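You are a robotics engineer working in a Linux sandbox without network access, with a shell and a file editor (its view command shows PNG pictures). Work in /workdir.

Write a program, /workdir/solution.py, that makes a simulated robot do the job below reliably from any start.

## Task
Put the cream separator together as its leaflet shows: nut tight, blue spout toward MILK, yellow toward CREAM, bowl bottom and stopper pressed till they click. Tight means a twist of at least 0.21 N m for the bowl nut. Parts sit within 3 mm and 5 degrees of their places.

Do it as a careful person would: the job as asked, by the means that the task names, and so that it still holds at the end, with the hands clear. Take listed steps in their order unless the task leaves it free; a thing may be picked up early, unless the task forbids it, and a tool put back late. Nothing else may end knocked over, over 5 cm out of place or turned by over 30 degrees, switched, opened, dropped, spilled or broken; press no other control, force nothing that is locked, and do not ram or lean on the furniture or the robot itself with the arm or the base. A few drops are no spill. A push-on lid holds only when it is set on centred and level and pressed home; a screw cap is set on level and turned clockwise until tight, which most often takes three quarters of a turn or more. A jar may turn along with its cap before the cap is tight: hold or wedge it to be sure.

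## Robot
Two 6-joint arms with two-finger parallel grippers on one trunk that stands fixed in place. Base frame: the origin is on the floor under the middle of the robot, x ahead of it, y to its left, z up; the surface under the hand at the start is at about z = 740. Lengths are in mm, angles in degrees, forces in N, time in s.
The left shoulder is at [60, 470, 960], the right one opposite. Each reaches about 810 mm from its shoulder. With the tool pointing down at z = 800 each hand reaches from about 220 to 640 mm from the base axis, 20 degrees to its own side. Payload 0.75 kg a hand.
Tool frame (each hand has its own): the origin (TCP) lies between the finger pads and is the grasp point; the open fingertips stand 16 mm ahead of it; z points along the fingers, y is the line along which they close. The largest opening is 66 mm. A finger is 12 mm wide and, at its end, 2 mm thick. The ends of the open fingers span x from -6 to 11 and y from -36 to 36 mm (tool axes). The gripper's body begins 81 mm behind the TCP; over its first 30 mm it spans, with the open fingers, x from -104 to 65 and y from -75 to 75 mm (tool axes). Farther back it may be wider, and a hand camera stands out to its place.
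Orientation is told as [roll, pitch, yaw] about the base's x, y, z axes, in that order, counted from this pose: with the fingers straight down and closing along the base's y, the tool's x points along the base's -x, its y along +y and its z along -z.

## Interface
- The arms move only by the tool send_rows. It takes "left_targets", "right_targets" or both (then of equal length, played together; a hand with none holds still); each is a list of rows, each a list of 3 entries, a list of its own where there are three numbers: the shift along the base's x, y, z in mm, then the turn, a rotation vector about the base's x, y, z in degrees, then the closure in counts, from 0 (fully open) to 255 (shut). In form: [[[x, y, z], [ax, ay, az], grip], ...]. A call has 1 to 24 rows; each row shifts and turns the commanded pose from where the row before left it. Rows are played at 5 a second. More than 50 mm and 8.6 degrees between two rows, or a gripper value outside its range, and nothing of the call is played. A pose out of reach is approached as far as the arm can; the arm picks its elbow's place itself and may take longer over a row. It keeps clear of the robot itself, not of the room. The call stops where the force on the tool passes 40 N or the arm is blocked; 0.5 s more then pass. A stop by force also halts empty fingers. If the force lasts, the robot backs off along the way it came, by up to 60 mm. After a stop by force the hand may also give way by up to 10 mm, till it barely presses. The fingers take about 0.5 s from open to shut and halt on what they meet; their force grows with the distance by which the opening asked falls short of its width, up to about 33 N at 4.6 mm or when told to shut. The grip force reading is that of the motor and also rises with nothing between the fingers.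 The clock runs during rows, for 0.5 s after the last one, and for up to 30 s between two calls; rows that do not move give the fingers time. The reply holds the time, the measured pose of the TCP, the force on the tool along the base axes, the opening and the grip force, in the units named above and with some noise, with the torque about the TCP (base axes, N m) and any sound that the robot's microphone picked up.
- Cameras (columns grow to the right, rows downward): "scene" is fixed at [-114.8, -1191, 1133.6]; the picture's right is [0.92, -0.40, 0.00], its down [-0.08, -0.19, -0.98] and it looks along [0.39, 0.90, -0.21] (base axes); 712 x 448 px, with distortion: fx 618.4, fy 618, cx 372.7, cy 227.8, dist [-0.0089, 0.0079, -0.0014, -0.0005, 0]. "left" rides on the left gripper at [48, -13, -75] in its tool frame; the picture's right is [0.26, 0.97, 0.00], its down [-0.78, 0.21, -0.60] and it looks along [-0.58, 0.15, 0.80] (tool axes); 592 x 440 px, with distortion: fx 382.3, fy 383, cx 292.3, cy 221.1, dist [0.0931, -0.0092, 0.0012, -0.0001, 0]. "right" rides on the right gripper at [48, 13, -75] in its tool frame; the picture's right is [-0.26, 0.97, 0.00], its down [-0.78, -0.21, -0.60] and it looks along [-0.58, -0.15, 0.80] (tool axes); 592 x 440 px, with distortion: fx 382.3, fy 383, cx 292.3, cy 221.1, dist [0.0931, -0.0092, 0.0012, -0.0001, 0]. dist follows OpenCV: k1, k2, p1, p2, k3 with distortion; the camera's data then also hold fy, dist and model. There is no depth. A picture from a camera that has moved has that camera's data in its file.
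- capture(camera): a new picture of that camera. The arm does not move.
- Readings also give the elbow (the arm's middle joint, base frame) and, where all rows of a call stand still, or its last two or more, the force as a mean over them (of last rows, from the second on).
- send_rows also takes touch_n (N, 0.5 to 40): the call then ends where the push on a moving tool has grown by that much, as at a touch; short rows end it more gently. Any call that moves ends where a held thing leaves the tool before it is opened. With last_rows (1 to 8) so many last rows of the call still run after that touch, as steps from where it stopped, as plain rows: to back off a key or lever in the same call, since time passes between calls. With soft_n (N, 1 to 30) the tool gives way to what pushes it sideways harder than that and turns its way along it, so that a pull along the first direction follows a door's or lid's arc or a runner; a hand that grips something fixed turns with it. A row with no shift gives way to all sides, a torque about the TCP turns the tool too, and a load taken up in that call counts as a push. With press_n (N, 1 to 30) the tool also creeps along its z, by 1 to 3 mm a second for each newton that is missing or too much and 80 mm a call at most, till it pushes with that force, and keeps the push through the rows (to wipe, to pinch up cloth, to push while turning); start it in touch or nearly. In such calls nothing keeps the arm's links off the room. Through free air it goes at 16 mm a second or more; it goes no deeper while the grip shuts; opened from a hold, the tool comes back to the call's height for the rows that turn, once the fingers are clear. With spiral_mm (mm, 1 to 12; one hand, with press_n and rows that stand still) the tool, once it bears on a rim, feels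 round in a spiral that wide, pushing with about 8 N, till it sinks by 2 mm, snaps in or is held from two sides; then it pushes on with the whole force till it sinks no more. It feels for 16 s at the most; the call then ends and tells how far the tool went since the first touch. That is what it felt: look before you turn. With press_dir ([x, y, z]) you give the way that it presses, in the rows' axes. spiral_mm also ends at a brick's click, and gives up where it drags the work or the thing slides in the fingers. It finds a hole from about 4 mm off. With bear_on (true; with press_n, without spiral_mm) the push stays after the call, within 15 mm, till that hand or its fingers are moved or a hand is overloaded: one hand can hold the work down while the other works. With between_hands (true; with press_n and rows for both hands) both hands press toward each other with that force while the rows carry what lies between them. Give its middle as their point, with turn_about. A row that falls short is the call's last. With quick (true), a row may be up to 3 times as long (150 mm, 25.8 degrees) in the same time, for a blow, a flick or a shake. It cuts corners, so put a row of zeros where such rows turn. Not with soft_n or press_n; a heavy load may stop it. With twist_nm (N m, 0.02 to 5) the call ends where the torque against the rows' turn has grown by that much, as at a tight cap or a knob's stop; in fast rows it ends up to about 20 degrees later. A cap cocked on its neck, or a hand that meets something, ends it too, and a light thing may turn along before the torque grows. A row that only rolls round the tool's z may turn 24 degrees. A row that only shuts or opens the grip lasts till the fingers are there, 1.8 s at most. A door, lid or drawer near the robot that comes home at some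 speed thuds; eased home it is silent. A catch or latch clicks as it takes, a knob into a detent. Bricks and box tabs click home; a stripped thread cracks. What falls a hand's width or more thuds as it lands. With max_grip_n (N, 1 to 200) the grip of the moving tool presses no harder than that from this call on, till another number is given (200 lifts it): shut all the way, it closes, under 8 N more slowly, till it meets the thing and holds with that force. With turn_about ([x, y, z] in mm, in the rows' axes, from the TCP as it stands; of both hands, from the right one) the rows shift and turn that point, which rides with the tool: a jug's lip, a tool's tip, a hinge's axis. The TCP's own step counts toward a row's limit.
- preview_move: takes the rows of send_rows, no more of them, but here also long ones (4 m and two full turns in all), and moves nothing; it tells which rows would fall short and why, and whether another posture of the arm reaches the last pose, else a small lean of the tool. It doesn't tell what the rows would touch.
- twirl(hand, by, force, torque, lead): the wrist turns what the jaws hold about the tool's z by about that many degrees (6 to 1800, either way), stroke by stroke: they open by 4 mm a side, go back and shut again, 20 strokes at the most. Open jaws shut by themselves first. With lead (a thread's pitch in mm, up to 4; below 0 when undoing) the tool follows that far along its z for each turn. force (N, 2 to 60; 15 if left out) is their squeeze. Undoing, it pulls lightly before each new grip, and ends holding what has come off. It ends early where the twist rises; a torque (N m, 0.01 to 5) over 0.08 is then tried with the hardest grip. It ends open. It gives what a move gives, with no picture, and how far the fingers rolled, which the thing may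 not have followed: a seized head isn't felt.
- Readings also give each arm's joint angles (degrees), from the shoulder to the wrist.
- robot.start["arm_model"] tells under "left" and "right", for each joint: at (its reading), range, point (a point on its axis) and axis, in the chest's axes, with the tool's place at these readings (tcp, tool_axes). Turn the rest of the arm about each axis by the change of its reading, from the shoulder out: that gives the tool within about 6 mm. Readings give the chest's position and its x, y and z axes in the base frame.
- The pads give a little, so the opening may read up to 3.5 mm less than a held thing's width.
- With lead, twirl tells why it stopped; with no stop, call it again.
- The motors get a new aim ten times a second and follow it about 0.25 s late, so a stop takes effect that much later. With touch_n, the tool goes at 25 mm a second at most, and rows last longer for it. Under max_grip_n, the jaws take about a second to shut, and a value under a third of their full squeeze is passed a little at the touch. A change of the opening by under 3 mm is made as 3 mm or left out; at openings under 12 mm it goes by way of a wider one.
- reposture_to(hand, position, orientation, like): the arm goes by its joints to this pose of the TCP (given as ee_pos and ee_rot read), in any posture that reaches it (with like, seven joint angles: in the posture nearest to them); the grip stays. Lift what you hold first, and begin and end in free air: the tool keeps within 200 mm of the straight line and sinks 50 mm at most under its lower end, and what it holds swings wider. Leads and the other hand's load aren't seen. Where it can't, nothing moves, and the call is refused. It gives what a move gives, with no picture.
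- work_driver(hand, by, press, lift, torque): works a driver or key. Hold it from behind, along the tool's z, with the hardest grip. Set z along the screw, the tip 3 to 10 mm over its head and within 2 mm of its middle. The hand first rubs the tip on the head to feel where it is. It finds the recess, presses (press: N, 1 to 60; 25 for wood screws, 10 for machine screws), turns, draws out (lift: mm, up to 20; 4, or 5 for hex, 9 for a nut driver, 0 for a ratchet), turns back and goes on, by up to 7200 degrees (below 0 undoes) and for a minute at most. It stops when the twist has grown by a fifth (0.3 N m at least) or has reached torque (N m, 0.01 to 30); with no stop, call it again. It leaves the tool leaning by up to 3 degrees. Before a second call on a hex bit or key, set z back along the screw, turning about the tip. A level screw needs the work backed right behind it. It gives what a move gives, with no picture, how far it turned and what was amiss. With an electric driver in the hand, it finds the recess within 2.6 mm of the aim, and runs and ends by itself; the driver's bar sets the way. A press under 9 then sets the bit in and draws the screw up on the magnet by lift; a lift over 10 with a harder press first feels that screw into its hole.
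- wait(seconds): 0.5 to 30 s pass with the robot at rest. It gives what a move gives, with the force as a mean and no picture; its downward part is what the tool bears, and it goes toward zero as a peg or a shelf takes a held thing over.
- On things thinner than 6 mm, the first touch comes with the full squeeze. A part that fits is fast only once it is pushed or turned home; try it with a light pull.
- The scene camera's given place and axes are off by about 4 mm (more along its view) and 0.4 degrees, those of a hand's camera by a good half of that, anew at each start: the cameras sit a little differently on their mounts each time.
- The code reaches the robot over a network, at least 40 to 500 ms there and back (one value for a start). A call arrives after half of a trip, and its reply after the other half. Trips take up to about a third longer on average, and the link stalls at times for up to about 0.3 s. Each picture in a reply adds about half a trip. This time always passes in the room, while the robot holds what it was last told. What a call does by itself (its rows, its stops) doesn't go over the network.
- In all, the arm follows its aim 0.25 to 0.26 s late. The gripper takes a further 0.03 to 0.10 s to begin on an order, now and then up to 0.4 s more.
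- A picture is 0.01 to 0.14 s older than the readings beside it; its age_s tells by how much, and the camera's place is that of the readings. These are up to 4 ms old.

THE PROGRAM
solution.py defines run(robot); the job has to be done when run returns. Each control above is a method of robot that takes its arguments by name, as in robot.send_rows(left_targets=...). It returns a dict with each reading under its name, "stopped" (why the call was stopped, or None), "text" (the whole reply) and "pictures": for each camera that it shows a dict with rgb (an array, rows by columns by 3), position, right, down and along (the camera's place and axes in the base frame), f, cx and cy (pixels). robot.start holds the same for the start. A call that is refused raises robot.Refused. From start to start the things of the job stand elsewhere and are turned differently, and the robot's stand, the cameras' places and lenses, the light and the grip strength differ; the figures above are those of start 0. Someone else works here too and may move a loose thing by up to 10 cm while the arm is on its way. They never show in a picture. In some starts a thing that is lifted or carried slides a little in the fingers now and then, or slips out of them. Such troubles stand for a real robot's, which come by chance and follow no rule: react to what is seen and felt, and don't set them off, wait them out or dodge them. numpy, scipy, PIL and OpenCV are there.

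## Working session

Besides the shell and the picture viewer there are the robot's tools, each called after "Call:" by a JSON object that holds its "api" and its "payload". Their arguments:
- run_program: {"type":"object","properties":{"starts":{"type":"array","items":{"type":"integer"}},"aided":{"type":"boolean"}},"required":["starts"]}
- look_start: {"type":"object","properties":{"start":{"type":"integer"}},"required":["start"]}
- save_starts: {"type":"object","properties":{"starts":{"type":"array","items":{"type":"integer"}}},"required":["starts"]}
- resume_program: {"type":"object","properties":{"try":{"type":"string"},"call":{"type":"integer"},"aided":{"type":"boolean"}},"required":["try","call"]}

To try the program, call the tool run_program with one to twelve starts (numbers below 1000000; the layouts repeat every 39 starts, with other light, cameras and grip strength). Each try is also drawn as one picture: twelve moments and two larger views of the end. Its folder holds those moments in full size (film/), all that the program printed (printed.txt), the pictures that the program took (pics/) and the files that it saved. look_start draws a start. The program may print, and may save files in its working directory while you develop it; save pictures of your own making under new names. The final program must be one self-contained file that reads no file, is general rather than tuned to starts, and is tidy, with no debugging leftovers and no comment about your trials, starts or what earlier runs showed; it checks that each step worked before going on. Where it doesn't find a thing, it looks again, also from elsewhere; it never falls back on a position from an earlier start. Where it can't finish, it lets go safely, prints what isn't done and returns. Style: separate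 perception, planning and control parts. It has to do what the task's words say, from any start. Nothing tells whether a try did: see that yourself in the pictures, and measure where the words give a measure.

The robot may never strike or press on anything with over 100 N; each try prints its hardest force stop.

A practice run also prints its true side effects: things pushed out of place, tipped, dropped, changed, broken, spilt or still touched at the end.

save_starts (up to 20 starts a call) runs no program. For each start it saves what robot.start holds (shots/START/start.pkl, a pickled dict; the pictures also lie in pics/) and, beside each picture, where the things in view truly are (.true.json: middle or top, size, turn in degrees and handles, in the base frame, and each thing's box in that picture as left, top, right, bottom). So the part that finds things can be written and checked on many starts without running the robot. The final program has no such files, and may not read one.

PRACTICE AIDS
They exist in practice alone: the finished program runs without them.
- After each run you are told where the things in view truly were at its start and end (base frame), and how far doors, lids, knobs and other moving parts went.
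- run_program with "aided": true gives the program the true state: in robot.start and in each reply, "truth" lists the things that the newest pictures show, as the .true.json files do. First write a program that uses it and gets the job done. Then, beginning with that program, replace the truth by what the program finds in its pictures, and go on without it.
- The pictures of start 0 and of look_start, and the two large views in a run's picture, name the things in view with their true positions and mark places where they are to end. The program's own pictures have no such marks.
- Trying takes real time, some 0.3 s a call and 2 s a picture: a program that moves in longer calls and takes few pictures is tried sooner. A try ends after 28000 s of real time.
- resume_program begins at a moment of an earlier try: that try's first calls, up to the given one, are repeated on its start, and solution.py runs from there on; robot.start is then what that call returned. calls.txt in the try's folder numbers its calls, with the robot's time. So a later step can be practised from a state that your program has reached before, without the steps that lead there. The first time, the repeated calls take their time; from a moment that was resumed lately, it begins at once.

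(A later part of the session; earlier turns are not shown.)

```bash
cd /workdir; wc -l src/*; cat dev/build.sh
```

```text
   248 src/10_geometry.py
   148 src/15_shapes.py
   241 src/20_pictures.py
   414 src/25_scene.py
   461 src/30_planning.py
    66 src/35_job.py
   210 src/50_control.py
   732 src/60_skills.py
  2520 total
#!/bin/bash
# build.sh [dev run file]
cd /workdir
if [ -z "$1" ]; then cat src/*.py | grep -v '^ *note(' > solution.py; else cat src/*.py dev/harness.py $1 > solution.py; fi
python -m py_compile solution.py
```

```bash
cd /workdir; cat src/10_geometry* src/15_shapes*
```

```text
import itertools
from contextlib import suppress
from dataclasses import dataclass
from functools import cache, cached_property

import cv2
import numpy as np
from scipy import fft, ndimage, special
from scipy.sparse.csgraph import dijkstra
from scipy.spatial.transform import Rotation

DEG = np.pi / 180
UP = np.array([0.0, 0.0, 1.0])
TABLE = 740.0
HANDS = ("right", "left")


class Trouble(Exception):
    """A step did not work out; the text says what was seen or felt."""


# ======================================================================================
# Geometry: poses are 4 x 4 matrices in mm, angles are radians
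# ======================================================================================

def unit(v):
    return v / np.maximum(np.linalg.norm(v, axis=-1, keepdims=True), 1e-12)


def turn(axis, angle):
    """Rotation about coordinate axis 0, 1 or 2; the angle may be an array."""
    angle = np.asarray(angle, float)
    i, j = (axis + 1) % 3, (axis + 2) % 3
    m = np.zeros(angle.shape + (4, 4))
    m[..., axis, axis] = m[..., 3, 3] = 1
    m[..., i, i] = m[..., j, j] = np.cos(angle)
    m[..., j, i] = np.sin(angle)
    m[..., i, j] = -m[..., j, i]
    return m


def pose(position=(0, 0, 0), rotation=None):
    m = np.eye(4)
    m[:3, 3] = position
    if rotation is not None:
        m[:3, :3] = rotation[:3, :3]
    return m


def shift(x=0.0, y=0.0, z=0.0):
    return pose((x, y, z))


def from_rotvec(v):
    return Rotation.from_rotvec(v).as_matrix()


def to_rotvec(m):
    return Rotation.from_matrix(m[..., :3, :3]).as_rotvec()


def small_pose(twist):
    return pose(twist[:3], from_rotvec(twist[3:]))


def inverse(m):
    return np.linalg.inv(m)


def apply(m, points):
    return points @ np.swapaxes(m[..., :3, :3], -1, -2) + (m[:3, 3] if m.ndim == 2 else m[..., None, :3, 3])


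def nudged(m, twist):
    """The pose shifted, and turned about its own origin, along the outer axes; the twist may be a stack."""
    twist = np.asarray(twist, float)
    moved = np.tile(m, twist.shape[:-1] + (1, 1))
    moved[..., :3, :3] = from_rotvec(twist[..., 3:]) @ m[:3, :3]
    moved[..., :3, 3] += twist[..., :3]
    return moved


def twist_grid(x=0, y=0, z=0, about_x=0, about_y=0, about_z=0):
    """All twists that combine the given values."""
    return np.stack(np.meshgrid(x, y, z, about_x, about_y, about_z), axis=-1).reshape(-1, 6).astype(float)


def spread(across, up, tilt, spin=0.001):
    """The size of a twist's six parts, from mm and degrees."""
    return np.array([across, across, up, tilt * DEG, tilt * DEG, spin * DEG])


def steps(reach, step):
    return np.arange(-round(reach / step), round(reach / step) + 1) * step


def difference(a, b):
    """The twist that nudges b onto a."""
    return np.r_[a[:3, 3] - b[:3, 3], to_rotvec(a[:3, :3] @ b[:3, :3].T)]


def aimed(m, axis):
    """The pose turned the shortest way so that its z lies along the axis."""
    normal = np.cross(m[:3, 2], axis)
    angle = np.arctan2(np.linalg.norm(normal), m[:3, 2] @ axis)
    return nudged(m, np.r_[0, 0, 0, unit(normal) * angle])


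def about(m, angle):
    """The move that turns things about a pose's z; the angle may be an array."""
    return m @ turn(2, angle) @ inverse(m)


def lean(m):
    return np.arccos(np.clip(m[2, 2], -1, 1))


def heading(v):
    return np.arctan2(v[1], v[0])


def wrap(angle):
    return (angle + np.pi) % (2 * np.pi) - np.pi


def orthonormal(m):
    u, _, v = np.linalg.svd(m)
    return u @ v


def pointing_down(yaw=0.0, tilt=0.0):
    """A hand that faces along yaw, with its fingers tilted from straight down towards that side."""
    return turn(2, yaw) @ turn(1, np.pi - tilt)


# ======================================================================================
# Arm model
# ======================================================================================

FINGERTIPS = shift(4.0, 0.0, 16.0)


class ArmModel:
    """Kinematics of one arm: as its motors read it, and corrected by what its camera has seen.

    The hand frame has the tool's axes and its origin midway between the fingertips' ends. The errors are:
    shift (3) and tilt (2) of the arm's foot, joint zeros (6), sag of three joints, and the hand's seat (6).
    """

    SPREAD = np.r_[8, 8, 6, np.array([0.6, 0.6, 0.7, 1, 1, 2.5, 2.5, 2.5, 0.3, 0.3, 0.3]) * DEG,
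                   0.7, 0.7, 0.7, np.full(3, 0.3 * DEG)]
    SAGGING = [1, 2, 4]

    def __init__(self, description, chest):
        points = np.array(description["point"]) + chest
        upper = points[3] - points[1]
        self.shoulder = points[1]
        self.upper = np.linalg.norm(upper)
        self.fore = np.linalg.norm(points[5] - points[3])
        self.tool = np.linalg.norm(description["tcp"] + chest - points[5])
        ahead = unit((points[5] - points[1]) * [1, 1, 0])
        self.crank = np.arctan2(upper @ ahead, upper[2]) - description["at"][1] * DEG
        self.limits = np.delete(np.array(description["range"]), 2, axis=0) * DEG
        self.errors = np.zeros(len(self.SPREAD))

    def frames(self, q):
        """The frames of the six joints and of the tool, as read."""
        waist = pose(self.shoulder) @ turn(2, q[..., 0])
        shoulder = waist @ turn(1, q[..., 1])
        upper = shift(self.upper * np.sin(self.crank), 0, self.upper * np.cos(self.crank))
        elbow = shoulder @ upper @ turn(1, q[..., 2])
        forearm = elbow @ shift(z=self.fore) @ turn(2, q[..., 3])
        wrist = forearm @ turn(1, q[..., 4])
        flange = wrist @ turn(2, q[..., 5])
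        return waist, shoulder, elbow, forearm, wrist, flange, flange @ shift(z=self.tool)

    def read_pose(self, q):
        return self.frames(q)[-1]

    def read_joints(self, tool):
        """Joint angles for tool poses, with the elbow up and the wrist bent down; NaN out of reach."""
        wrist = tool[..., :3, 3] - self.tool * tool[..., :3, 2] - self.shoulder
        out, span = np.hypot(wrist[..., 0], wrist[..., 1]), np.linalg.norm(wrist, axis=-1)
        slope = np.arctan2(out, wrist[..., 2])
        with np.errstate(invalid="ignore"):
            upper = slope - np.arccos((span ** 2 + self.upper ** 2 - self.fore ** 2) / (2 * span * self.upper))
            fore = slope + np.arccos((span ** 2 + self.fore ** 2 - self.upper ** 2) / (2 * span * self.fore))
        waist = np.arctan2(wrist[..., 1], wrist[..., 0])
        m = turn(1, -fore) @ turn(2, -waist) @ tool
        return np.stack([waist, upper - self.crank, fore - upper + self.crank,
                         np.arctan2(m[..., 1, 2], m[..., 0, 2]), np.arccos(np.clip(m[..., 2, 2], -1, 1)),
                         np.arctan2(m[..., 2, 1], -m[..., 2, 0])], axis=-1)

    def loads(self, q):
        """Gravity's torque on shoulder, elbow and wrist, each as a share of about its largest."""
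        upper, fore = np.sin(q[..., 1] + self.crank), q[..., 1] + q[..., 2]
        hand = np.sin(fore) * np.cos(q[..., 4]) + np.cos(fore) * np.sin(q[..., 4]) * np.cos(q[..., 3])
        return np.stack([upper + 0.65 * np.sin(fore) + 0.15 * hand, np.sin(fore) + 0.25 * hand, hand], axis=-1)

    def _slack(self, q):
        slack = np.zeros(q.shape) + self.errors[5:11]
        slack[..., self.SAGGING] += self.errors[11:14] * self.loads(q)
        return slack

    def _ends(self):
        foot = pose(self.shoulder) @ small_pose(np.r_[self.errors[:5], 0]) @ pose(-self.shoulder)
        return foot, FINGERTIPS @ small_pose(self.errors[14:])

    def hand_pose(self, q):
        """Where the hand truly is at these readings."""
        foot, seat = self._ends()
        return foot @ self.read_pose(q + self._slack(q)) @ seat

    def joints(self, hand):
        """The readings at which the hand is truly at these poses."""
        foot, seat = self._ends()
        q = self.read_joints(inverse(foot) @ hand @ inverse(seat))
        return q - self._slack(q)

    def joint_twists(self, q):
        """Per joint: the motion of the point at the base frame's origin, and the turn, per radian."""
        frames = self.frames(q)
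        axes = np.stack([f[..., :3, k] for f, k in zip(frames, (2, 1, 1, 2, 1, 2))], axis=-2)
        points = np.stack([f[..., :3, 3] for f in frames[:6]], axis=-2)
        return np.concatenate([np.cross(points, axes), axes], axis=-1)

    def jacobian(self, q, point):
        twists = self.joint_twists(q)
        return np.c_[twists[:, :3] + np.cross(twists[:, 3:], point), twists[:, 3:]].T

    def error_twists(self, q):
        """The same for each of the model's errors, for a stack of postures."""
        joints, hand = self.joint_twists(q + self._slack(q)), self.hand_pose(q)
        twists = np.zeros((len(q), len(self.errors), 6))
        twists[:, :3, :3] = np.eye(3)
        twists[:, 3:5] = np.c_[np.cross(self.shoulder, np.eye(3)[:2]), np.eye(3)[:2]]
        twists[:, 5:11] = joints
        twists[:, 11:14] = joints[:, self.SAGGING] * self.loads(q)[..., None]
        axes = np.swapaxes(hand[:, :3, :3], 1, 2)
        twists[:, 14:17, :3] = axes
        twists[:, 17:] = np.concatenate([np.cross(hand[:, None, :3, 3], axes), axes], axis=-1)
        return twists

    def room(self, q):
        """The least angle left to a joint's end, to the stretched elbow or to the straight wrist."""
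        low, high = self.limits.T.copy()
        low[2], low[4] = self.crank + 8 * DEG, 8 * DEG
        return np.nan_to_num(np.minimum(q - low, high - q).min(axis=-1), nan=-1.0)


# ======================================================================================
# The parts' shapes
# ======================================================================================

class Box:
    """A box with rounded edges, between two corners in a frame. It stands out from something along its x."""

    def __init__(self, frame, low, high, rounding=0.0):
        self.pose = frame @ pose(np.add(low, high) / 2)
        self.core, self.rounding = np.subtract(high, low) / 2 - rounding, rounding
        self.points = apply(self.pose, twist_grid(steps(1, 0.5), (-1, 1), (-1, 1))[:, :3] * (self.core + rounding))

    def distance(self, points):
        beyond = np.abs(apply(inverse(self.pose), points)) - self.core
        return np.linalg.norm(np.maximum(beyond, 0), axis=-1) + np.minimum(beyond.max(axis=-1), 0) - self.rounding

    def silhouette(self, eye):
        """The lines that bound the box as the eye sees it, without those at its root."""
        eye = apply(inverse(self.pose), eye)
        for axis, side in itertools.product(np.eye(3), (1, -1)):
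            normal = side * np.cross(axis, eye)
            normal = side * unit(np.cross(axis, eye - np.sign(normal) * self.core))
            middle = np.sign(normal) * self.core + self.rounding * normal
            if normal[0] >= 0:
                yield apply(self.pose, np.array([middle - axis * self.core, middle + axis * self.core]))


class Shape:
    """A body of revolution about z, with boxes that stand out from it, or just a set of straight edges.

    The outline runs (radius, height) up the inside and down the outside. Soft corners show no edge in a picture.
    """

    CELL, MARGIN = 0.25, 40.0

    def __init__(self, outline=(), soft=(), boxes=(), edges=()):
        self.outline = np.array(list(outline) + list(outline[:1]), float).reshape(-1, 2)
        self.rims = [corner for corner in outline if corner[0] > 0 and corner not in soft]
        self.boxes, self.edges = list(boxes), np.array(edges, float)
        corners = list(outline) + [(np.hypot(x, y), z) for box in boxes for x, y, z in box.points]
        self.radius, self.height = np.max(corners + [(0, 0)], axis=0)
        self.girth = self.outline[:, 0].max(initial=0)

    def hides(self, points, eye):
        """Whether the round body lies between each point and the eye."""
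        ray = unit(eye - points)
        start, run = self.outline[:-1], np.diff(self.outline, axis=0)
        flat = run[:, 1] == 0
        aa, ab, bb = ((u[:, :2] * v[:, :2]).sum(1, keepdims=True)
                      for u, v in ((ray, ray), (ray, points), (points, points)))
        slope = run[:, 0] / np.where(flat, 1, run[:, 1])
        radius, growth = start[:, 0] + slope * (points[:, 2:] - start[:, 1]), slope * ray[:, 2:]
        a, b, c = aa - growth ** 2, ab - radius * growth, bb - radius ** 2
        with np.errstate(all="ignore"):
            t = (start[:, 1] - points[:, 2:]) / ray[:, 2:]
            share = (np.sqrt(aa * t * t + 2 * ab * t + bb) - start[:, 0]) / run[:, 0]
            hit = flat & (t > 0.6) & (share > 0) & (share < 1)
            root = np.sqrt(b * b - a * c)
            for t in ((root - b) / a, (-root - b) / a):
                share = (points[:, 2:] + t * ray[:, 2:] - start[:, 1]) / run[:, 1]
                hit |= ~flat & (t > 0.6) & (share > 0) & (share < 1) & (root > 0.5 * np.abs(a))
        return hit.any(axis=1)

    def contour(self, eye, step, rims=True, boxes=True):
        """Points and directions, about a step apart, of the edges that show from the eye."""
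        points, directions = [np.zeros((0, 3))], [np.zeros((0, 3))]
        lines = list(self.edges) + [line for box in self.boxes if boxes for line in box.silhouette(eye)]
        if rims:
            for r, z in self.rims:
                angles = np.linspace(0, 2 * np.pi, max(12, int(2 * np.pi * r / step)), endpoint=False)
                points.append(np.c_[r * np.cos(angles), r * np.sin(angles), np.full(len(angles), z)])
                directions.append(np.c_[-np.sin(angles), np.cos(angles), 0 * angles])
            for (r0, z0), (r1, z1) in zip(self.outline, self.outline[1:]):
                if z0 - z1 > 2:
                    grazing = (r0 + (r1 - r0) * (eye[2] - z0) / (z1 - z0)) / max(np.hypot(*eye[:2]), 1e-6)
                    if abs(grazing) < 1:
                        lines += [apply(turn(2, heading(eye) + side * np.arccos(grazing)),
                                        np.array([[r0, 0, z0], [r1, 0, z1]])) for side in (-1, 1)]
        for a, b in lines:
            count = int(np.linalg.norm(b - a) / step) + 1
            points.append(a + (np.arange(count)[:, None] + 0.5) / count * (b - a))
            directions.append(np.tile(unit(b - a), (count, 1)))
        points, directions = np.vstack(points), np.vstack(directions)
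        seen = ~self.hides(points, eye)
        return points[seen], directions[seen]

    def distance(self, points):
        """How far points are from the body; below zero inside it."""
        nearest = np.full(points.shape[:-1], np.inf)
        if len(self.outline):
            place = np.stack([np.hypot(points[..., 0], points[..., 1]), points[..., 2] + self.MARGIN])
            cells = np.clip(np.rint(place / self.CELL).astype(int).T, 0, np.array(self._field.shape) - 1).T
            nearest = self._field[cells[0], cells[1]] + np.abs(place - cells * self.CELL).max(axis=0)
        return np.min([nearest] + [box.distance(points) for box in self.boxes], axis=0)

    @cached_property
    def _field(self):
        solid = np.zeros((int((self.radius + self.MARGIN) / self.CELL),
                          int((self.height + 2 * self.MARGIN) / self.CELL)), np.uint8)
        cv2.fillPoly(solid, [np.rint((self.outline[:, ::-1] + [self.MARGIN, 0]) / self.CELL).astype(np.int32)], 1)
        return self.CELL * (ndimage.distance_transform_edt(1 - solid) - ndimage.distance_transform_edt(solid))


def spout_shape(height):
    return Shape([(51.5, height - 11), (45.8, height - 11), (45.8, height), (49.1, height), (50.1, height - 7),
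                  (54.9, height - 7), (54.9, 0), (51.5, 0)],
                 boxes=[Box(shift(102, 0, height - 29.8) @ turn(1, 8 * DEG), (-49, -11, -9), (0, 11, 9), 2.7)])


SHAPES = {
    "base": Shape([(0, 83), (3, 83), (5.7, 78.8), (5.7, 68.9), (11.9, 68.9), (11.9, 66), (48, 66), (50.1, 61.7),
                   (50.1, 57.9), (55.9, 57.9), (55.9, 51.9), (49.9, 51.9), (49.9, 8), (59.9, 8), (59.9, 0), (0, 0)],
                  soft=[(50.1, 61.7)], boxes=[Box(turn(2, a), (59, -12, 0), (78, 12, 6), 0.8) for a in (0, np.pi)]),
    "bottom": Shape([(0, 92), (4.9, 92), (5.8, 89), (5.8, 76.2), (8, 76.2), (9.9, 72), (9.9, 35), (13.5, 35),
                     (13.5, 19), (35.8, 19), (37.7, 16), (37.7, 8), (43, 8), (43, 0), (0, 0)]),
    "ring": Shape([(38.3, 0), (38.3, 4.8), (43.4, 4.8), (43.4, 0)]),
    "disc": Shape([(10.4, 14), (10.4, 22), (13.5, 22), (13.5, 14), (17, 14), (32.9, 0), (30.8, 0)]),
    "hood": Shape([(10.6, 57), (10.6, 65), (18, 65), (18, 54.3), (41.9, 33.9), (41.9, 0), (38.6, 0), (38.6, 31)]),
    "nut": Shape([(6.1, 0), (6.1, 14), (15.8, 14), (15.8, 0)]),
    "blue": spout_shape(65),
    "yellow": spout_shape(53),
    "chamber": Shape([(4.7, 0), (4.7, 12.9), (25.4, 12.9), (25.4, 39), (27.1, 39), (28.5, 12.9), (55, 12.9), (55, 0)]),
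    "float": Shape([(0, 24), (5.9, 24), (5.9, 9.7), (22, 9.7), (22, 0), (0, 0)]),
    "can": Shape([(6.4, 0), (6.4, 26.5), (8.9, 29.8), (11, 29.8), (11, 15.8), (39.9, 15.8), (62.4, 41), (62.4, 78),
                  (64.9, 78), (64.9, 42.9), (42.6, 15.4), (34.1, 11), (34.1, 0)],
                 soft=[(62.4, 41), (64.9, 42.9), (42.6, 15.4)]),
    "stopper": Shape([(0, 88), (7.8, 88), (9.2, 86.5), (9.2, 68), (4, 68), (4, 19), (10.7, 19), (10.7, 15.7),
                      (6, 15.7), (6, 3), (4.5, 0), (0, 0)], soft=[(9.2, 86.5), (6, 3)]),
    "holder": Shape([(6.6, 0), (6.6, 22), (24, 22), (24, 0)]),
    "leaflet": Shape(boxes=[Box(turn(1, 26.6 * DEG), (-7, -215, 0), (150, 215, 300))]),
    "rest": Shape([(0, 8), (60, 8), (60, 0), (0, 0)]),
}


def finger_shape(opening):
    """The fingers' edges that stand out against the background, in the hand frame."""
    edges = np.array([[(5.4, 2.9, -1.5), (11.8, 15.9, -32.7)], [(2.9, 0, 0), (-4.1, -0.1, -0.3)],
                      [(-5.7, 0.2, -3), (-24.5, 5.4, -55)]]) + [0, opening / 2, 0]
    return Shape(edges=[edge * [1, side, 1] for side in (-1, 1) for edge in edges])


def finger_corners(opening):
    """For each finger, the corners of its tip and of its root, in the hand frame."""
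    tip = [(-4.6, 0, 0), (4.6, 0, 0), (4.6, 2, 0), (-4.6, 2, 0)]
    root = [(-26.7, 6, -61), (18.6, 0, -66), (18.6, 29.8, -66), (-26.7, 25, -61)]
    return np.array([(np.array([tip, root]) + [0, opening / 2, 0]) * [1, side, 1] for side in (-1, 1)])
```

```bash
cd /workdir; cat src/30_planning*
```

```text
# ======================================================================================
# Planning: grips, views and routes
# ======================================================================================

@dataclass(frozen=True)
class Grip:
    """How a part is taken: by its wall at a radius, or (radius 0) across its axis.

    The fingertips go down to the height tip and the fingers' middle crosses the part at the height middle.
    The hand comes in with the opening wide, finds the part to measure width, and lets go with narrow.
    It may lean by the tilts, and stand askew to a lying part by up to skew, in degrees.
    """
    radius: float
    tip: float
    middle: float
    width: float
    wide: float
    narrow: float
    tilts: tuple = (0, 5, -5, 10, -10, 15, -15, 20, -20, 25, 30, 35, 40, 45)
    skew: float = 0


GRIPS = {
    "bottom": Grip(0, 42, 54, 19.8, 44, 36),
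    "ring": Grip(40.85, 1.2, 3.5, 5.1, 22, 13),
    "disc": Grip(0, 15.8, 19, 27, 48, 38),
    "hood": Grip(0, 55.5, 60.5, 36, 56, 48),
    "nut": Grip(0, 3.5, 8.5, 31.6, 52, 44),
    "blue": Grip(47.7, 59.4, 62.7, 3.8, 22, 10),
    "yellow": Grip(47.7, 47, 50.5, 3.8, 22, 12),
    "chamber": Grip(0, 21, 30, 55.2, 66, 66),
    "float": Grip(0, 12, 18, 11.8, 32, 20),
    "can": Grip(0, 18.5, 24, 22, 35, 30, (0, 5, -5, 10, -10, 15)),
    "stopper": Grip(0, 4.5, KNOB, 18.4, 34, 30, (40, 45, 50, 55, 60, 65, 70, 80, 90, 100, 110, 120)),
}
SPARE_GRIPS = {
    "blue": [Grip(47.7, 60.5, 63, 3.8, 11, 10)],
    "can": [Grip(63.65, 60, 70, 2.5, 24, 14)],
    "stopper": [Grip(0, 4.5, 54, 8, 24, 20, (90, 105, 115, 125)),
                Grip(0, 4.5, 34, 8, 24, 20, (55, 65, 75, 90)),
                Grip(0, 4.5, 44, 8, 33, 20, (60, 75, 90, 105, 115, 125), 45),
                Grip(0, 4.5, 83, 18.4, 29, 30, (55, 65, 75, 90, 105, 115, 125), 30)],
}

TURNS = np.arange(0, 360, 10) * DEG
FROM_NOZZLE = np.array([0, 15, -15, 30, -30, 45, -45, 90, -90, 135, -135, 180]) * DEG
APPROACH = 60.0


@dataclass(eq=False)
class Hold:
    """The hand's pose on a part."""
    cost: float
    hand: np.ndarray
    grip: Grip


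@cache
def holds(kind):
    ways = [(grip, tilt * DEG) for grip in [GRIPS[kind], *SPARE_GRIPS.get(kind, ())] for tilt in grip.tilts]
    if kind == "stopper":
        return [Hold(abs(tilt - 50 * DEG) / (30 * DEG) if grip is GRIPS[kind] else 2 + abs(tilt - 90 * DEG) / (30 * DEG),
                     shift(z=grip.middle) @ pointing_down(0, tilt) @ turn(2, roll) @ shift(z=grip.tip), grip)
                for grip, tilt in ways for roll in (0, np.pi)]
    found = []
    for grip, tilt in ways:
        depth = (grip.middle - grip.tip - 3.0 * abs(np.sin(tilt))) / np.cos(tilt)
        for side in (1, -1) if grip.radius else (0,):
            hand = shift(0, side * grip.radius, grip.middle) @ pointing_down(0, tilt) @ shift(z=depth)
            cost = abs(tilt) / (25 * DEG) + (tilt / (20 * DEG)) ** 2 + 6 * (grip is not GRIPS[kind])
            for angle in FROM_NOZZLE if SHAPES[kind].boxes else [0]:
                found.append(Hold(cost + min(abs(angle) / (35 * DEG), 1) ** 2,
                                  turn(2, angle - side * np.pi / 2) @ hand, grip))
    return found


def hold_turns(kind, at):
    """The turns about a part's axis that leave a hold the same hold, and bring the hand from above."""
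    if SHAPES[kind].boxes:
        return np.eye(4)[None]
    return turn(2, TURNS if at[2, 2] > 0.5 else heading(at[2, :2]) + np.pi + steps(30, 5) * DEG)


@cache
def hand_points(opening):
    """Points over the fingers, the camera and the gripper's body, and the room that each needs about it."""
    levels = np.array([0, 0.04, 0.08, 0.13, 0.2, 0.3, 0.4, 0.55, 0.7, 0.85, 1, 1.25])[:, None, None]
    fingers = np.concatenate([tip + (root - tip) * levels for tip, root in finger_corners(opening)])
    fingers = np.concatenate([fingers, (fingers + np.roll(fingers, 1, axis=1)) / 2]).reshape(-1, 3)
    rail = twist_grid([-27, -5, 17], np.linspace(-69, 69, 8), [-94, -116])[:, :3]
    housing = twist_grid(np.linspace(-101, -45, 4), [-17, 0, 17], [-114, -132, -148])[:, :3]
    camera = twist_grid([35, 50], [-14, 0, 14], -99)[:, :3]
    wrist = twist_grid(z=[-145, -168, -192, -216])[:, :3]
    groups = fingers, rail, housing, camera, wrist
    return np.vstack(groups), np.repeat([0.0, 8, 8, 14, 44], [len(group) for group in groups])


@cache
def part_points(kind):
    shape = SHAPES[kind]
    points = [circle_points(r, z, int(8 + r / 3)) for r, z in shape.outline[:-1]]
    return np.vstack(points + [box.points for box in shape.boxes])


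def resting(kind, at):
    """The pose in which a part rests on the table when it is set down from this one."""
    if kind != "stopper":
        return pose(np.r_[at[:2, 3], TABLE], aimed(at, UP))
    if at[2, 3] < TABLE + 20 and abs(at[2, 2]) < 0.2:
        return at
    return pose(np.r_[at[:2, 3], TABLE + 10.5], aimed(at, unit(at[:3, 2] * [1, 1, 0] + [1e-6, 0, 0])))


def lifted(hand, at, height):
    """The hand's pose once it has lifted a part from a pose: straight up, or a lying one partly towards the wrist."""
    way = UP - hand[..., :3, 2] * (at[2, 2] < 0.5)
    moved = hand.copy()
    moved[..., :3, 3] += height * way / way[..., 2:]
    return moved


def strain(model, q):
    """The cost of postures: high near a joint's end and with the forearm rolled, infinite out of reach."""
    room = model.room(q) / DEG
    cost = np.maximum(1 - room / 22, 0) ** 2 * 3 + np.nan_to_num(q[..., 3] / (75 * DEG)) ** 2
    return np.where(room > 4, cost + np.nan_to_num(q[..., 5] / (200 * DEG)) ** 2, np.inf)


def cheapest(costs, extra):
    """The index and total of the least cost, where extra(index) is worked out only while it can matter."""
    best, least = None, np.inf
    for index in np.argsort(costs):
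        if costs[index] >= least:
            break
        total = costs[index] + extra(index)
        if total < least:
            best, least = index, total
    return best, least


def squeeze(gap, least, ample):
    """The cost of passing something by this gap."""
    return np.inf if gap < least else 3 * max(1 - (gap - least) / (ample - least), 0) ** 2


def closely(gap):
    """What a gap counts as where the fingers are meant to come close."""
    return np.minimum(5.5 + 4 * gap, gap + 8)


@dataclass(eq=False)
class Goal:
    """Where a part is to go, from how far above it comes down, and by how much it is turned clockwise there."""
    pose: np.ndarray
    above: float
    sweep: float = 0.0


@dataclass
class Carry:
    """One arm's way to take a part to a goal: the hand's poses on the part as it lies and as it ends."""
    cost: float
    side: str
    grip: Grip
    pick: np.ndarray
    place: np.ndarray


class Planner:
    """Plans among a set of things. A load is a held part's kind and its pose in the hand frame."""

    def __init__(self, cameras, things):
        self.cameras = cameras
        self.things = list(things)
        self.ends = {}

    def changed(self, without=(), added=()):
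        return Planner(self.cameras, [thing for thing in self.things if thing not in without] + list(added))

    def gaps(self, side, q, opening, load=None, close=()):
        """For each posture, the least distance of arm and load from anything. The close things may come nearer."""
        model = self.cameras[side].model
        points, needs = hand_points(round(opening))
        if load is not None:
            carried = apply(load[1], part_points(load[0]))
            points, needs = np.vstack([points, carried]), np.r_[needs, np.zeros(len(carried))]
        forearm = apply(model.frames(q)[3], twist_grid(z=-np.arange(40, 280, 40))[:, :3])
        points = np.concatenate([apply(model.hand_pose(q), points), forearm], axis=1)
        needs = np.r_[needs, np.full(forearm.shape[1], 40.0)]
        x, y, z = np.moveaxis(points, -1, 0)
        gaps = np.minimum(closely(z - TABLE) if close else z - TABLE, np.maximum(x - 175, z - 836))
        gaps = np.minimum(gaps, np.maximum(np.hypot(x - model.shoulder[0], np.abs(y) - abs(model.shoulder[1])) - 95,
                                           z - 1010))
        for thing in self.things:
            middle = apply(thing.pose, np.array([0, 0, thing.shape.height / 2]))
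            reach = np.hypot(thing.shape.radius, thing.shape.height / 2) + 40 + needs
            near = ((points - middle) ** 2).sum(axis=-1) < reach ** 2
            if near.any():
                distance = thing.shape.distance(apply(inverse(thing.pose), points[near]))
                gaps[near] = np.minimum(gaps[near], closely(distance) if thing in close else distance)
        return (gaps - needs).min(axis=1)

    def _best_turn(self, side, part, hands, costs, moves, opening, close):
        """The cheapest of these poses of the hand on a part, where the hand also makes the moves from it."""
        model = self.cameras[side].model
        q = model.joints(np.stack([move(part @ hands) for move in moves], axis=1))
        smooth = np.abs(np.diff(q, axis=1)).max(axis=(1, 2)) < 60 * DEG
        costs = np.where(smooth, costs + strain(model, q).max(axis=1), np.inf)
        index, cost = cheapest(costs, lambda k: squeeze(self.gaps(side, q[k], opening, close=close).min(), 4, 9))
        return (None if index is None else hands[index]), cost

    def _skewed(self, stopper, grip):
        """Turns of a hold on a lying stopper, and their costs: the closing fingers swing it square to them."""
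        middle = shift(*apply(stopper.pose, grip.middle * UP))

        def room(poses):
            points = apply(poses, part_points("stopper"))
            return np.array([other.shape.distance(apply(inverse(other.pose), points)).min()
                             for other in self.things if other is not stopper])

        turns, costs, needed = [], [], np.minimum(room(stopper.pose) - 1.5, 3)
        for skew in steps(grip.skew, 15) * DEG:
            swung = about(middle, skew * np.array([0.5, 1])) @ stopper.pose
            if (room(swung) > needed).all():
                turns.append(inverse(stopper.pose) @ swung[1] @ hold_turns("stopper", stopper.pose))
                costs.append(np.full(len(turns[-1]), abs(skew) / (30 * DEG)))
        return np.concatenate(turns), np.concatenate(costs)

    def pick(self, side, thing, hold):
        turns, costs = hold_turns(thing.kind, thing.pose), 0
        if hold.grip.skew:
            turns, costs = self._skewed(thing, hold.grip)
        moves = [lambda hand: lifted(hand, thing.pose, 20)]
        moves += [lambda hand, back=back: hand @ shift(z=-back) for back in (0, 15, 35, APPROACH)]
        close = [thing] + [other for other in self.things if other.kind == "rest" and thing.kind == "ring"
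                           or other.placed and thing.place[2] > TABLE + 40]
        return self._best_turn(side, thing.pose, turns @ hold.hand, costs, moves, hold.grip.wide, close)

    def place(self, side, kind, goal, hold):
        moves = [lambda hand, up=up: shift(z=up * goal.above) @ hand for up in (1, 0.6, 0.3, 0)]
        turned = about(goal.pose, -goal.sweep / 2)
        moves += [lambda hand: turned @ hand @ shift(z=-20), lambda hand: turned @ turned @ hand @ shift(z=-45)]
        moves += [lambda hand: turned @ turned @ hand] if goal.sweep else []
        close = [thing for thing in self.things if thing.placed] + [Thing(kind, goal.pose, None)]
        return self._best_turn(side, goal.pose, hold_turns(kind, goal.pose) @ hold.hand, 0, moves, hold.grip.narrow, close)

    def carry(self, thing, goal, sides=HANDS):
        """The best way for one arm to take the thing to the goal, or None."""
        options = list(itertools.product(sides, holds(thing.kind)))
        rest = self.changed(without=[thing])
        if thing not in self.things:
            self.things.append(thing)
        plan = {thing: lambda side, hold: self.pick(side, thing, hold),
                goal: lambda side, hold: rest.place(side, thing.kind, goal, hold)}
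        carries = {}

        def extra(index):
            side, hold = options[index]
            for end in sorted(plan, key=lambda end: (end, side, hold) not in self.ends):
                if (end, side, hold) not in self.ends:
                    self.ends[end, side, hold] = plan[end](side, hold)
                if self.ends[end, side, hold][0] is None:
                    return np.inf
            (pick, pick_cost), (place, place_cost) = (self.ends[end, side, hold] for end in plan)
            carries[index] = Carry(hold.cost + pick_cost + place_cost, side, hold.grip, pick, place)
            return pick_cost + place_cost

        return carries.get(cheapest([hold.cost for _, hold in options], extra)[0])

    def pick_cost(self, thing):
        """The cost of the best way to take the thing at all."""
        options = list(itertools.product(HANDS, holds(thing.kind)))
        return cheapest([hold.cost for _, hold in options], lambda k: self.pick(options[k][0], thing, options[k][1])[1])[1]

    def free_spots(self, thing, area):
        """Poses in which the thing could be set down within the area's outline, well clear of all else."""
        x, y = (np.arange(low, high, 30.0) for low, high in zip(area.min(axis=(0, 1)), area.max(axis=(0, 1))))
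        places = [np.r_[p, TABLE] for p in itertools.product(x, y) if cv2.pointPolygonTest(area, p, False) > 0]
        lying = resting(thing.kind, thing.pose)
        centred = shift(*-apply(lying, thing.shape.height / 2 * UP)[:2], -TABLE) @ lying
        turns = TURNS[::3] if thing.shape.boxes or thing.kind == "stopper" else np.zeros(1)
        spots = (np.array([pose(place) for place in places])[:, None] @ turn(2, turns) @ centred).reshape(-1, 4, 4)
        points, room = apply(spots, part_points(thing.kind)), np.full(len(spots), np.inf)
        for other in self.things:
            if other is not thing:
                room = np.minimum(room, other.shape.distance(apply(inverse(other.pose), points)).min(axis=1))
                room[np.linalg.norm((spots[:, :3, 3] - other.place)[:, :2], axis=1) < other.shape.girth] = 0
        return spots[room > 22], room[room > 22]

    def _ease(self, side, kind, poses):
        """A quick guess, with nothing in the way, at the cost of taking hold of a part at each of these poses."""
        model = self.cameras[side].model
        hands = np.array([hold.hand for hold in holds(kind)])
        costs = np.array([hold.cost for hold in holds(kind)])
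        if kind == "stopper":
            poses = poses @ turn(2, np.arctan2(poses[:, 2, 1], poses[:, 2, 0]) + np.pi)
        elif SHAPES[kind].boxes:
            hands, costs = hands[costs < 6], costs[costs < 6]
        else:
            hands, costs = (turn(2, TURNS[::3])[:, None] @ hands).reshape(-1, 4, 4), np.tile(costs, len(TURNS[::3]))
        return (strain(model, model.joints(poses[:, None] @ hands @ shift(z=-APPROACH))) + costs).min(axis=1)

    def relay(self, thing, goal, area, later):
        """The best spot to set a thing down, from where it can go to the goal by the later planner.

        Returns the cost of both ways, the spot and the carry to it; or None.
        """
        spots, room = self.changed(added=later.things).free_spots(thing, area)
        ease = {side: self._ease(side, thing.kind, spots) for side in HANDS}
        first = {side: self._ease(side, thing.kind, thing.pose[None])[0] for side in HANDS}
        second = {side: self._ease(side, thing.kind, goal.pose[None])[0] if thing.kind != "stopper" else 0
                  for side in HANDS}
        guess = (np.min([ease[side] + first[side] for side in HANDS], axis=0)
                 + np.min([ease[side] + second[side] for side in HANDS], axis=0)
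                 + 2 * np.maximum(1 - room / 90, 0) + np.linalg.norm(spots[:, :3, 3] - thing.place, axis=1) / 600)
        later, found = later.changed(without=[thing]), []
        for attempt in range(14):
            index = guess.argmin()
            if not np.isfinite(guess[index]) or (found and attempt > 3):
                break
            spot, moved = Goal(spots[index], 35), Thing(thing.kind, spots[index], None)
            guess += 2.5 * np.exp(-(np.linalg.norm((spots - spot.pose)[:, :3] * [40, 40, 40, 1], axis=(1, 2)) / 70) ** 2)
            onward = later.carry(moved, goal)
            later.things.remove(moved)
            there = onward and self.carry(thing, spot)
            if there:
                found.append((there.cost + onward.cost, spot, there))
        return min(found, key=lambda option: option[0], default=None)

    def refuge(self, side, held, in_hand, grip, area):
        """A spot where a held thing can be set down as it is held, and the hand's pose on it there."""
        hold = Hold(0, inverse(in_hand), grip)
        spots, room = self.free_spots(held, area)
        places = {}

        def extra(index):
            places[index], cost = self.place(side, held.kind, Goal(spots[index], 35), hold)
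            return cost

        index, _ = cheapest(np.linalg.norm(spots[:, :3, 3] - held.place, axis=1) / 100 - np.minimum(room, 60) / 20, extra)
        if index is None:
            raise Trouble("there is no spot to set the part down")
        return Goal(spots[index], 35), places[index]

    def stroke(self, nut):
        """The side, the hand's pose on the nut and the clockwise sweep from it of the best stroke for screwing."""
        options = []
        for side, hold in itertools.product(HANDS, holds("nut")):
            model, hands = self.cameras[side].model, turn(2, -np.r_[TURNS, TURNS]) @ hold.hand
            q = model.joints(nut.pose @ hands)
            costs = np.maximum(strain(model, q), strain(model, model.joints(nut.pose @ hands @ shift(z=-45))))
            costs[1:] += np.where(np.abs(np.diff(q, axis=0)).max(axis=1) < 25 * DEG, 0, np.inf)
            options += [(hold.cost + costs[k:k + count + 1].max() + 20 / count, side, hands[k], TURNS[count],
                         q[k:k + count + 1:2]) for k in range(len(TURNS)) for count in (18, 14, 10, 6)]
        close = [thing for thing in self.things if thing.placed]
        index, _ = cheapest([option[0] for option in options], lambda k: squeeze(
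            self.gaps(options[k][1], options[k][4], GRIPS["nut"].narrow, close=close).min(), 4, 9))
        if index is None:
            raise Trouble("no arm can turn the nut")
        return options[index][1:4]

    def poke(self, top, yaws=TURNS, onward=np.eye(4)):
        """The side and the pose in which the shut fingers come down on a point, and can make the onward move from it."""
        options = []
        for side, tilt in itertools.product(HANDS, np.arange(-40, 75, 5) * DEG):
            model = self.cameras[side].model
            hands = pose(top) @ pointing_down(yaws, tilt) @ shift(x=-4 * np.sign(tilt))
            q = model.joints(np.stack([hands, shift(z=35) @ hands, onward @ hands], axis=1))
            costs = np.where(np.abs(q[:, 2] - q[:, 0]).max(axis=1) < 90 * DEG, strain(model, q).max(axis=1), np.inf)
            options += zip(costs + min(abs(tilt) / (15 * DEG), abs(tilt) / (45 * DEG) + 2) ** 2, [side] * len(q), hands, q)
        close = [thing for thing in self.things if thing.placed]
        index, _ = cheapest([option[0] for option in options],
                            lambda k: squeeze(self.gaps(options[k][1], options[k][3][:2], 0, close=close).min(), 2, 7))
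        if index is None:
            raise Trouble("no arm can bring its fingers there")
        return options[index][1:3]

    def swivel(self, spout, angle):
        """The side, and the hand's poses along an arc on which the shut fingers push a nozzle round by an angle."""
        way = np.sign(angle) * np.arange(0, 20, 0.1) * DEG
        beside = apply(spout.pose @ turn(2, -way[150]), np.array([90, 0, spout.shape.height - 28]))
        side, hand = self.poke(beside, onward=about(spout.pose, angle + way[80]))
        points = apply(inverse(spout.pose) @ about(spout.pose, way) @ hand, hand_points(0)[0])
        sweep = angle + way[(spout.shape.distance(points).min(axis=1) < 0).argmax()]
        return side, about(spout.pose, np.linspace(0, sweep, int(abs(sweep) / (2.5 * DEG)) + 2)) @ hand

    def route(self, side, start, end, opening, load=None):
        """Postures that lead from start to end clear of everything: the shortest way through a net of postures."""
        model, ends = self.cameras[side].model, np.array([start, end])
        hands, tight = model.hand_pose(ends), self.gaps(side, ends, opening, load)

        def margins(q):
            away = np.linalg.norm(model.hand_pose(q)[:, None, :3, 3] - hands[:, :3, 3], axis=2)
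            return self.gaps(side, q, opening, load) - np.minimum((tight + 0.25 * away - 2).min(axis=1), 24)

        scatter = np.random.default_rng(0)
        vias = np.vstack([
            [self._raised(model, hand, lift, tuck) for hand in hands for lift in (30, 70, 130) for tuck in (1, 0.8)],
            start + (end - start) * scatter.uniform(-0.1, 1.1, (250, 1))
            + scatter.normal([0, -10, -5, 0, 0, 0], [10, 20, 20, 5, 20, 5], (250, 6)) * DEG])
        vias = vias[model.room(vias) > 4 * DEG]
        nodes = np.vstack([ends, vias[margins(vias) > 0]])
        ways = (nodes[:, None] - nodes) * [3, 3, 2, 1, 1, 0.7]
        costs, checked = np.linalg.norm(ways, axis=2) + 0.2, set()
        while len(checked) < 1500:
            onward, path = dijkstra(costs, indices=1, return_predecessors=True)[1], [0]
            while path[-1] != 1 and onward[0] >= 0:
                path.append(onward[path[-1]])
            legs = [leg for leg in zip(path, path[1:]) if leg not in checked]
            if not legs:
                break
            for a, b in legs:
                q = np.linspace(nodes[a], nodes[b], int(np.abs(ways[a, b]).max() / (4 * DEG)) + 2)
                costs[a, b] = costs[b, a] = costs[a, b] + 4 * squeeze(margins(q).min(), -10, 0)
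                checked |= {(a, b), (b, a)}
        if legs or path[-1] != 1:
            raise Trouble(f"the {side} arm has no clear way")
        return nodes[path[1:]]

    @staticmethod
    def _raised(model, hand, lift, tuck):
        """The posture with the hand raised, and drawn in as far as asked or needed."""
        wrist = apply(hand, np.array([0, 0, -model.tool - FINGERTIPS[2, 3]])) - model.shoulder
        height = wrist[2] + lift
        out = np.hypot(*wrist[:2])
        farthest = np.sqrt(max(max(np.linalg.norm(wrist), 575) ** 2 - height ** 2, 0))
        scale = min(max(tuck, min(270 / out, 1)), farthest / out)
        return model.joints(shift(*(wrist[:2] * (scale - 1)), height - wrist[2]) @ hand)

    def view(self, postures, point, distance, shun=(), side_on=UP):
        """The side and posture for a good look at a point, from the arms' postures; not from near the shunned places."""
        options = []
        for side, start in postures.items():
            camera = self.cameras[side]
            lens = camera.mount[:3, 3]
            ray = unit([-10, 0, 0] - lens)
            facing = inverse(aimed(np.eye(4), -ray))
            slants = np.array([np.eye(4)] + [turn(2, a) @ turn(1, s * DEG) for a in TURNS[::4] for s in (15, 30, 50)])
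            frames = (pose(point) @ slants @ shift(z=distance))[:, None] @ turn(2, TURNS[::2])
            frames = frames.reshape(-1, 4, 4)
            q = camera.model.joints(frames @ facing @ pose(-lens))
            costs = strain(camera.model, q) + 12 * (1 - frames[:, :3, 2] @ side_on) + 0.3 * np.abs(q - start).sum(axis=1)
            for place in shun:
                costs += 3 * np.exp(-((frames[:, :3, 3] - place) ** 2).sum(axis=1) / 90 ** 2)
            options += [(cost, side, posture, frame[:3, 3]) for cost, posture, frame in zip(costs, q, frames)
                        if np.isfinite(cost)]
        patch = point + np.vstack([circle_points(25, 0, 8), np.zeros(3)])

        def extra(index):
            _, side, q, eye = options[index]
            hidden = np.zeros(len(patch), bool)
            for thing in self.things:
                local = inverse(thing.pose)
                if 20 < np.linalg.norm((thing.place - point)[:2]) < 200:
                    hidden |= thing.shape.hides(apply(local, patch), apply(local, eye))
            return 5 * hidden.mean() + squeeze(self.gaps(side, q[None], 66)[0], 15, 30)

        index, _ = cheapest([option[0] for option in options], extra)
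        return None if index is None else options[index][1:3]
```

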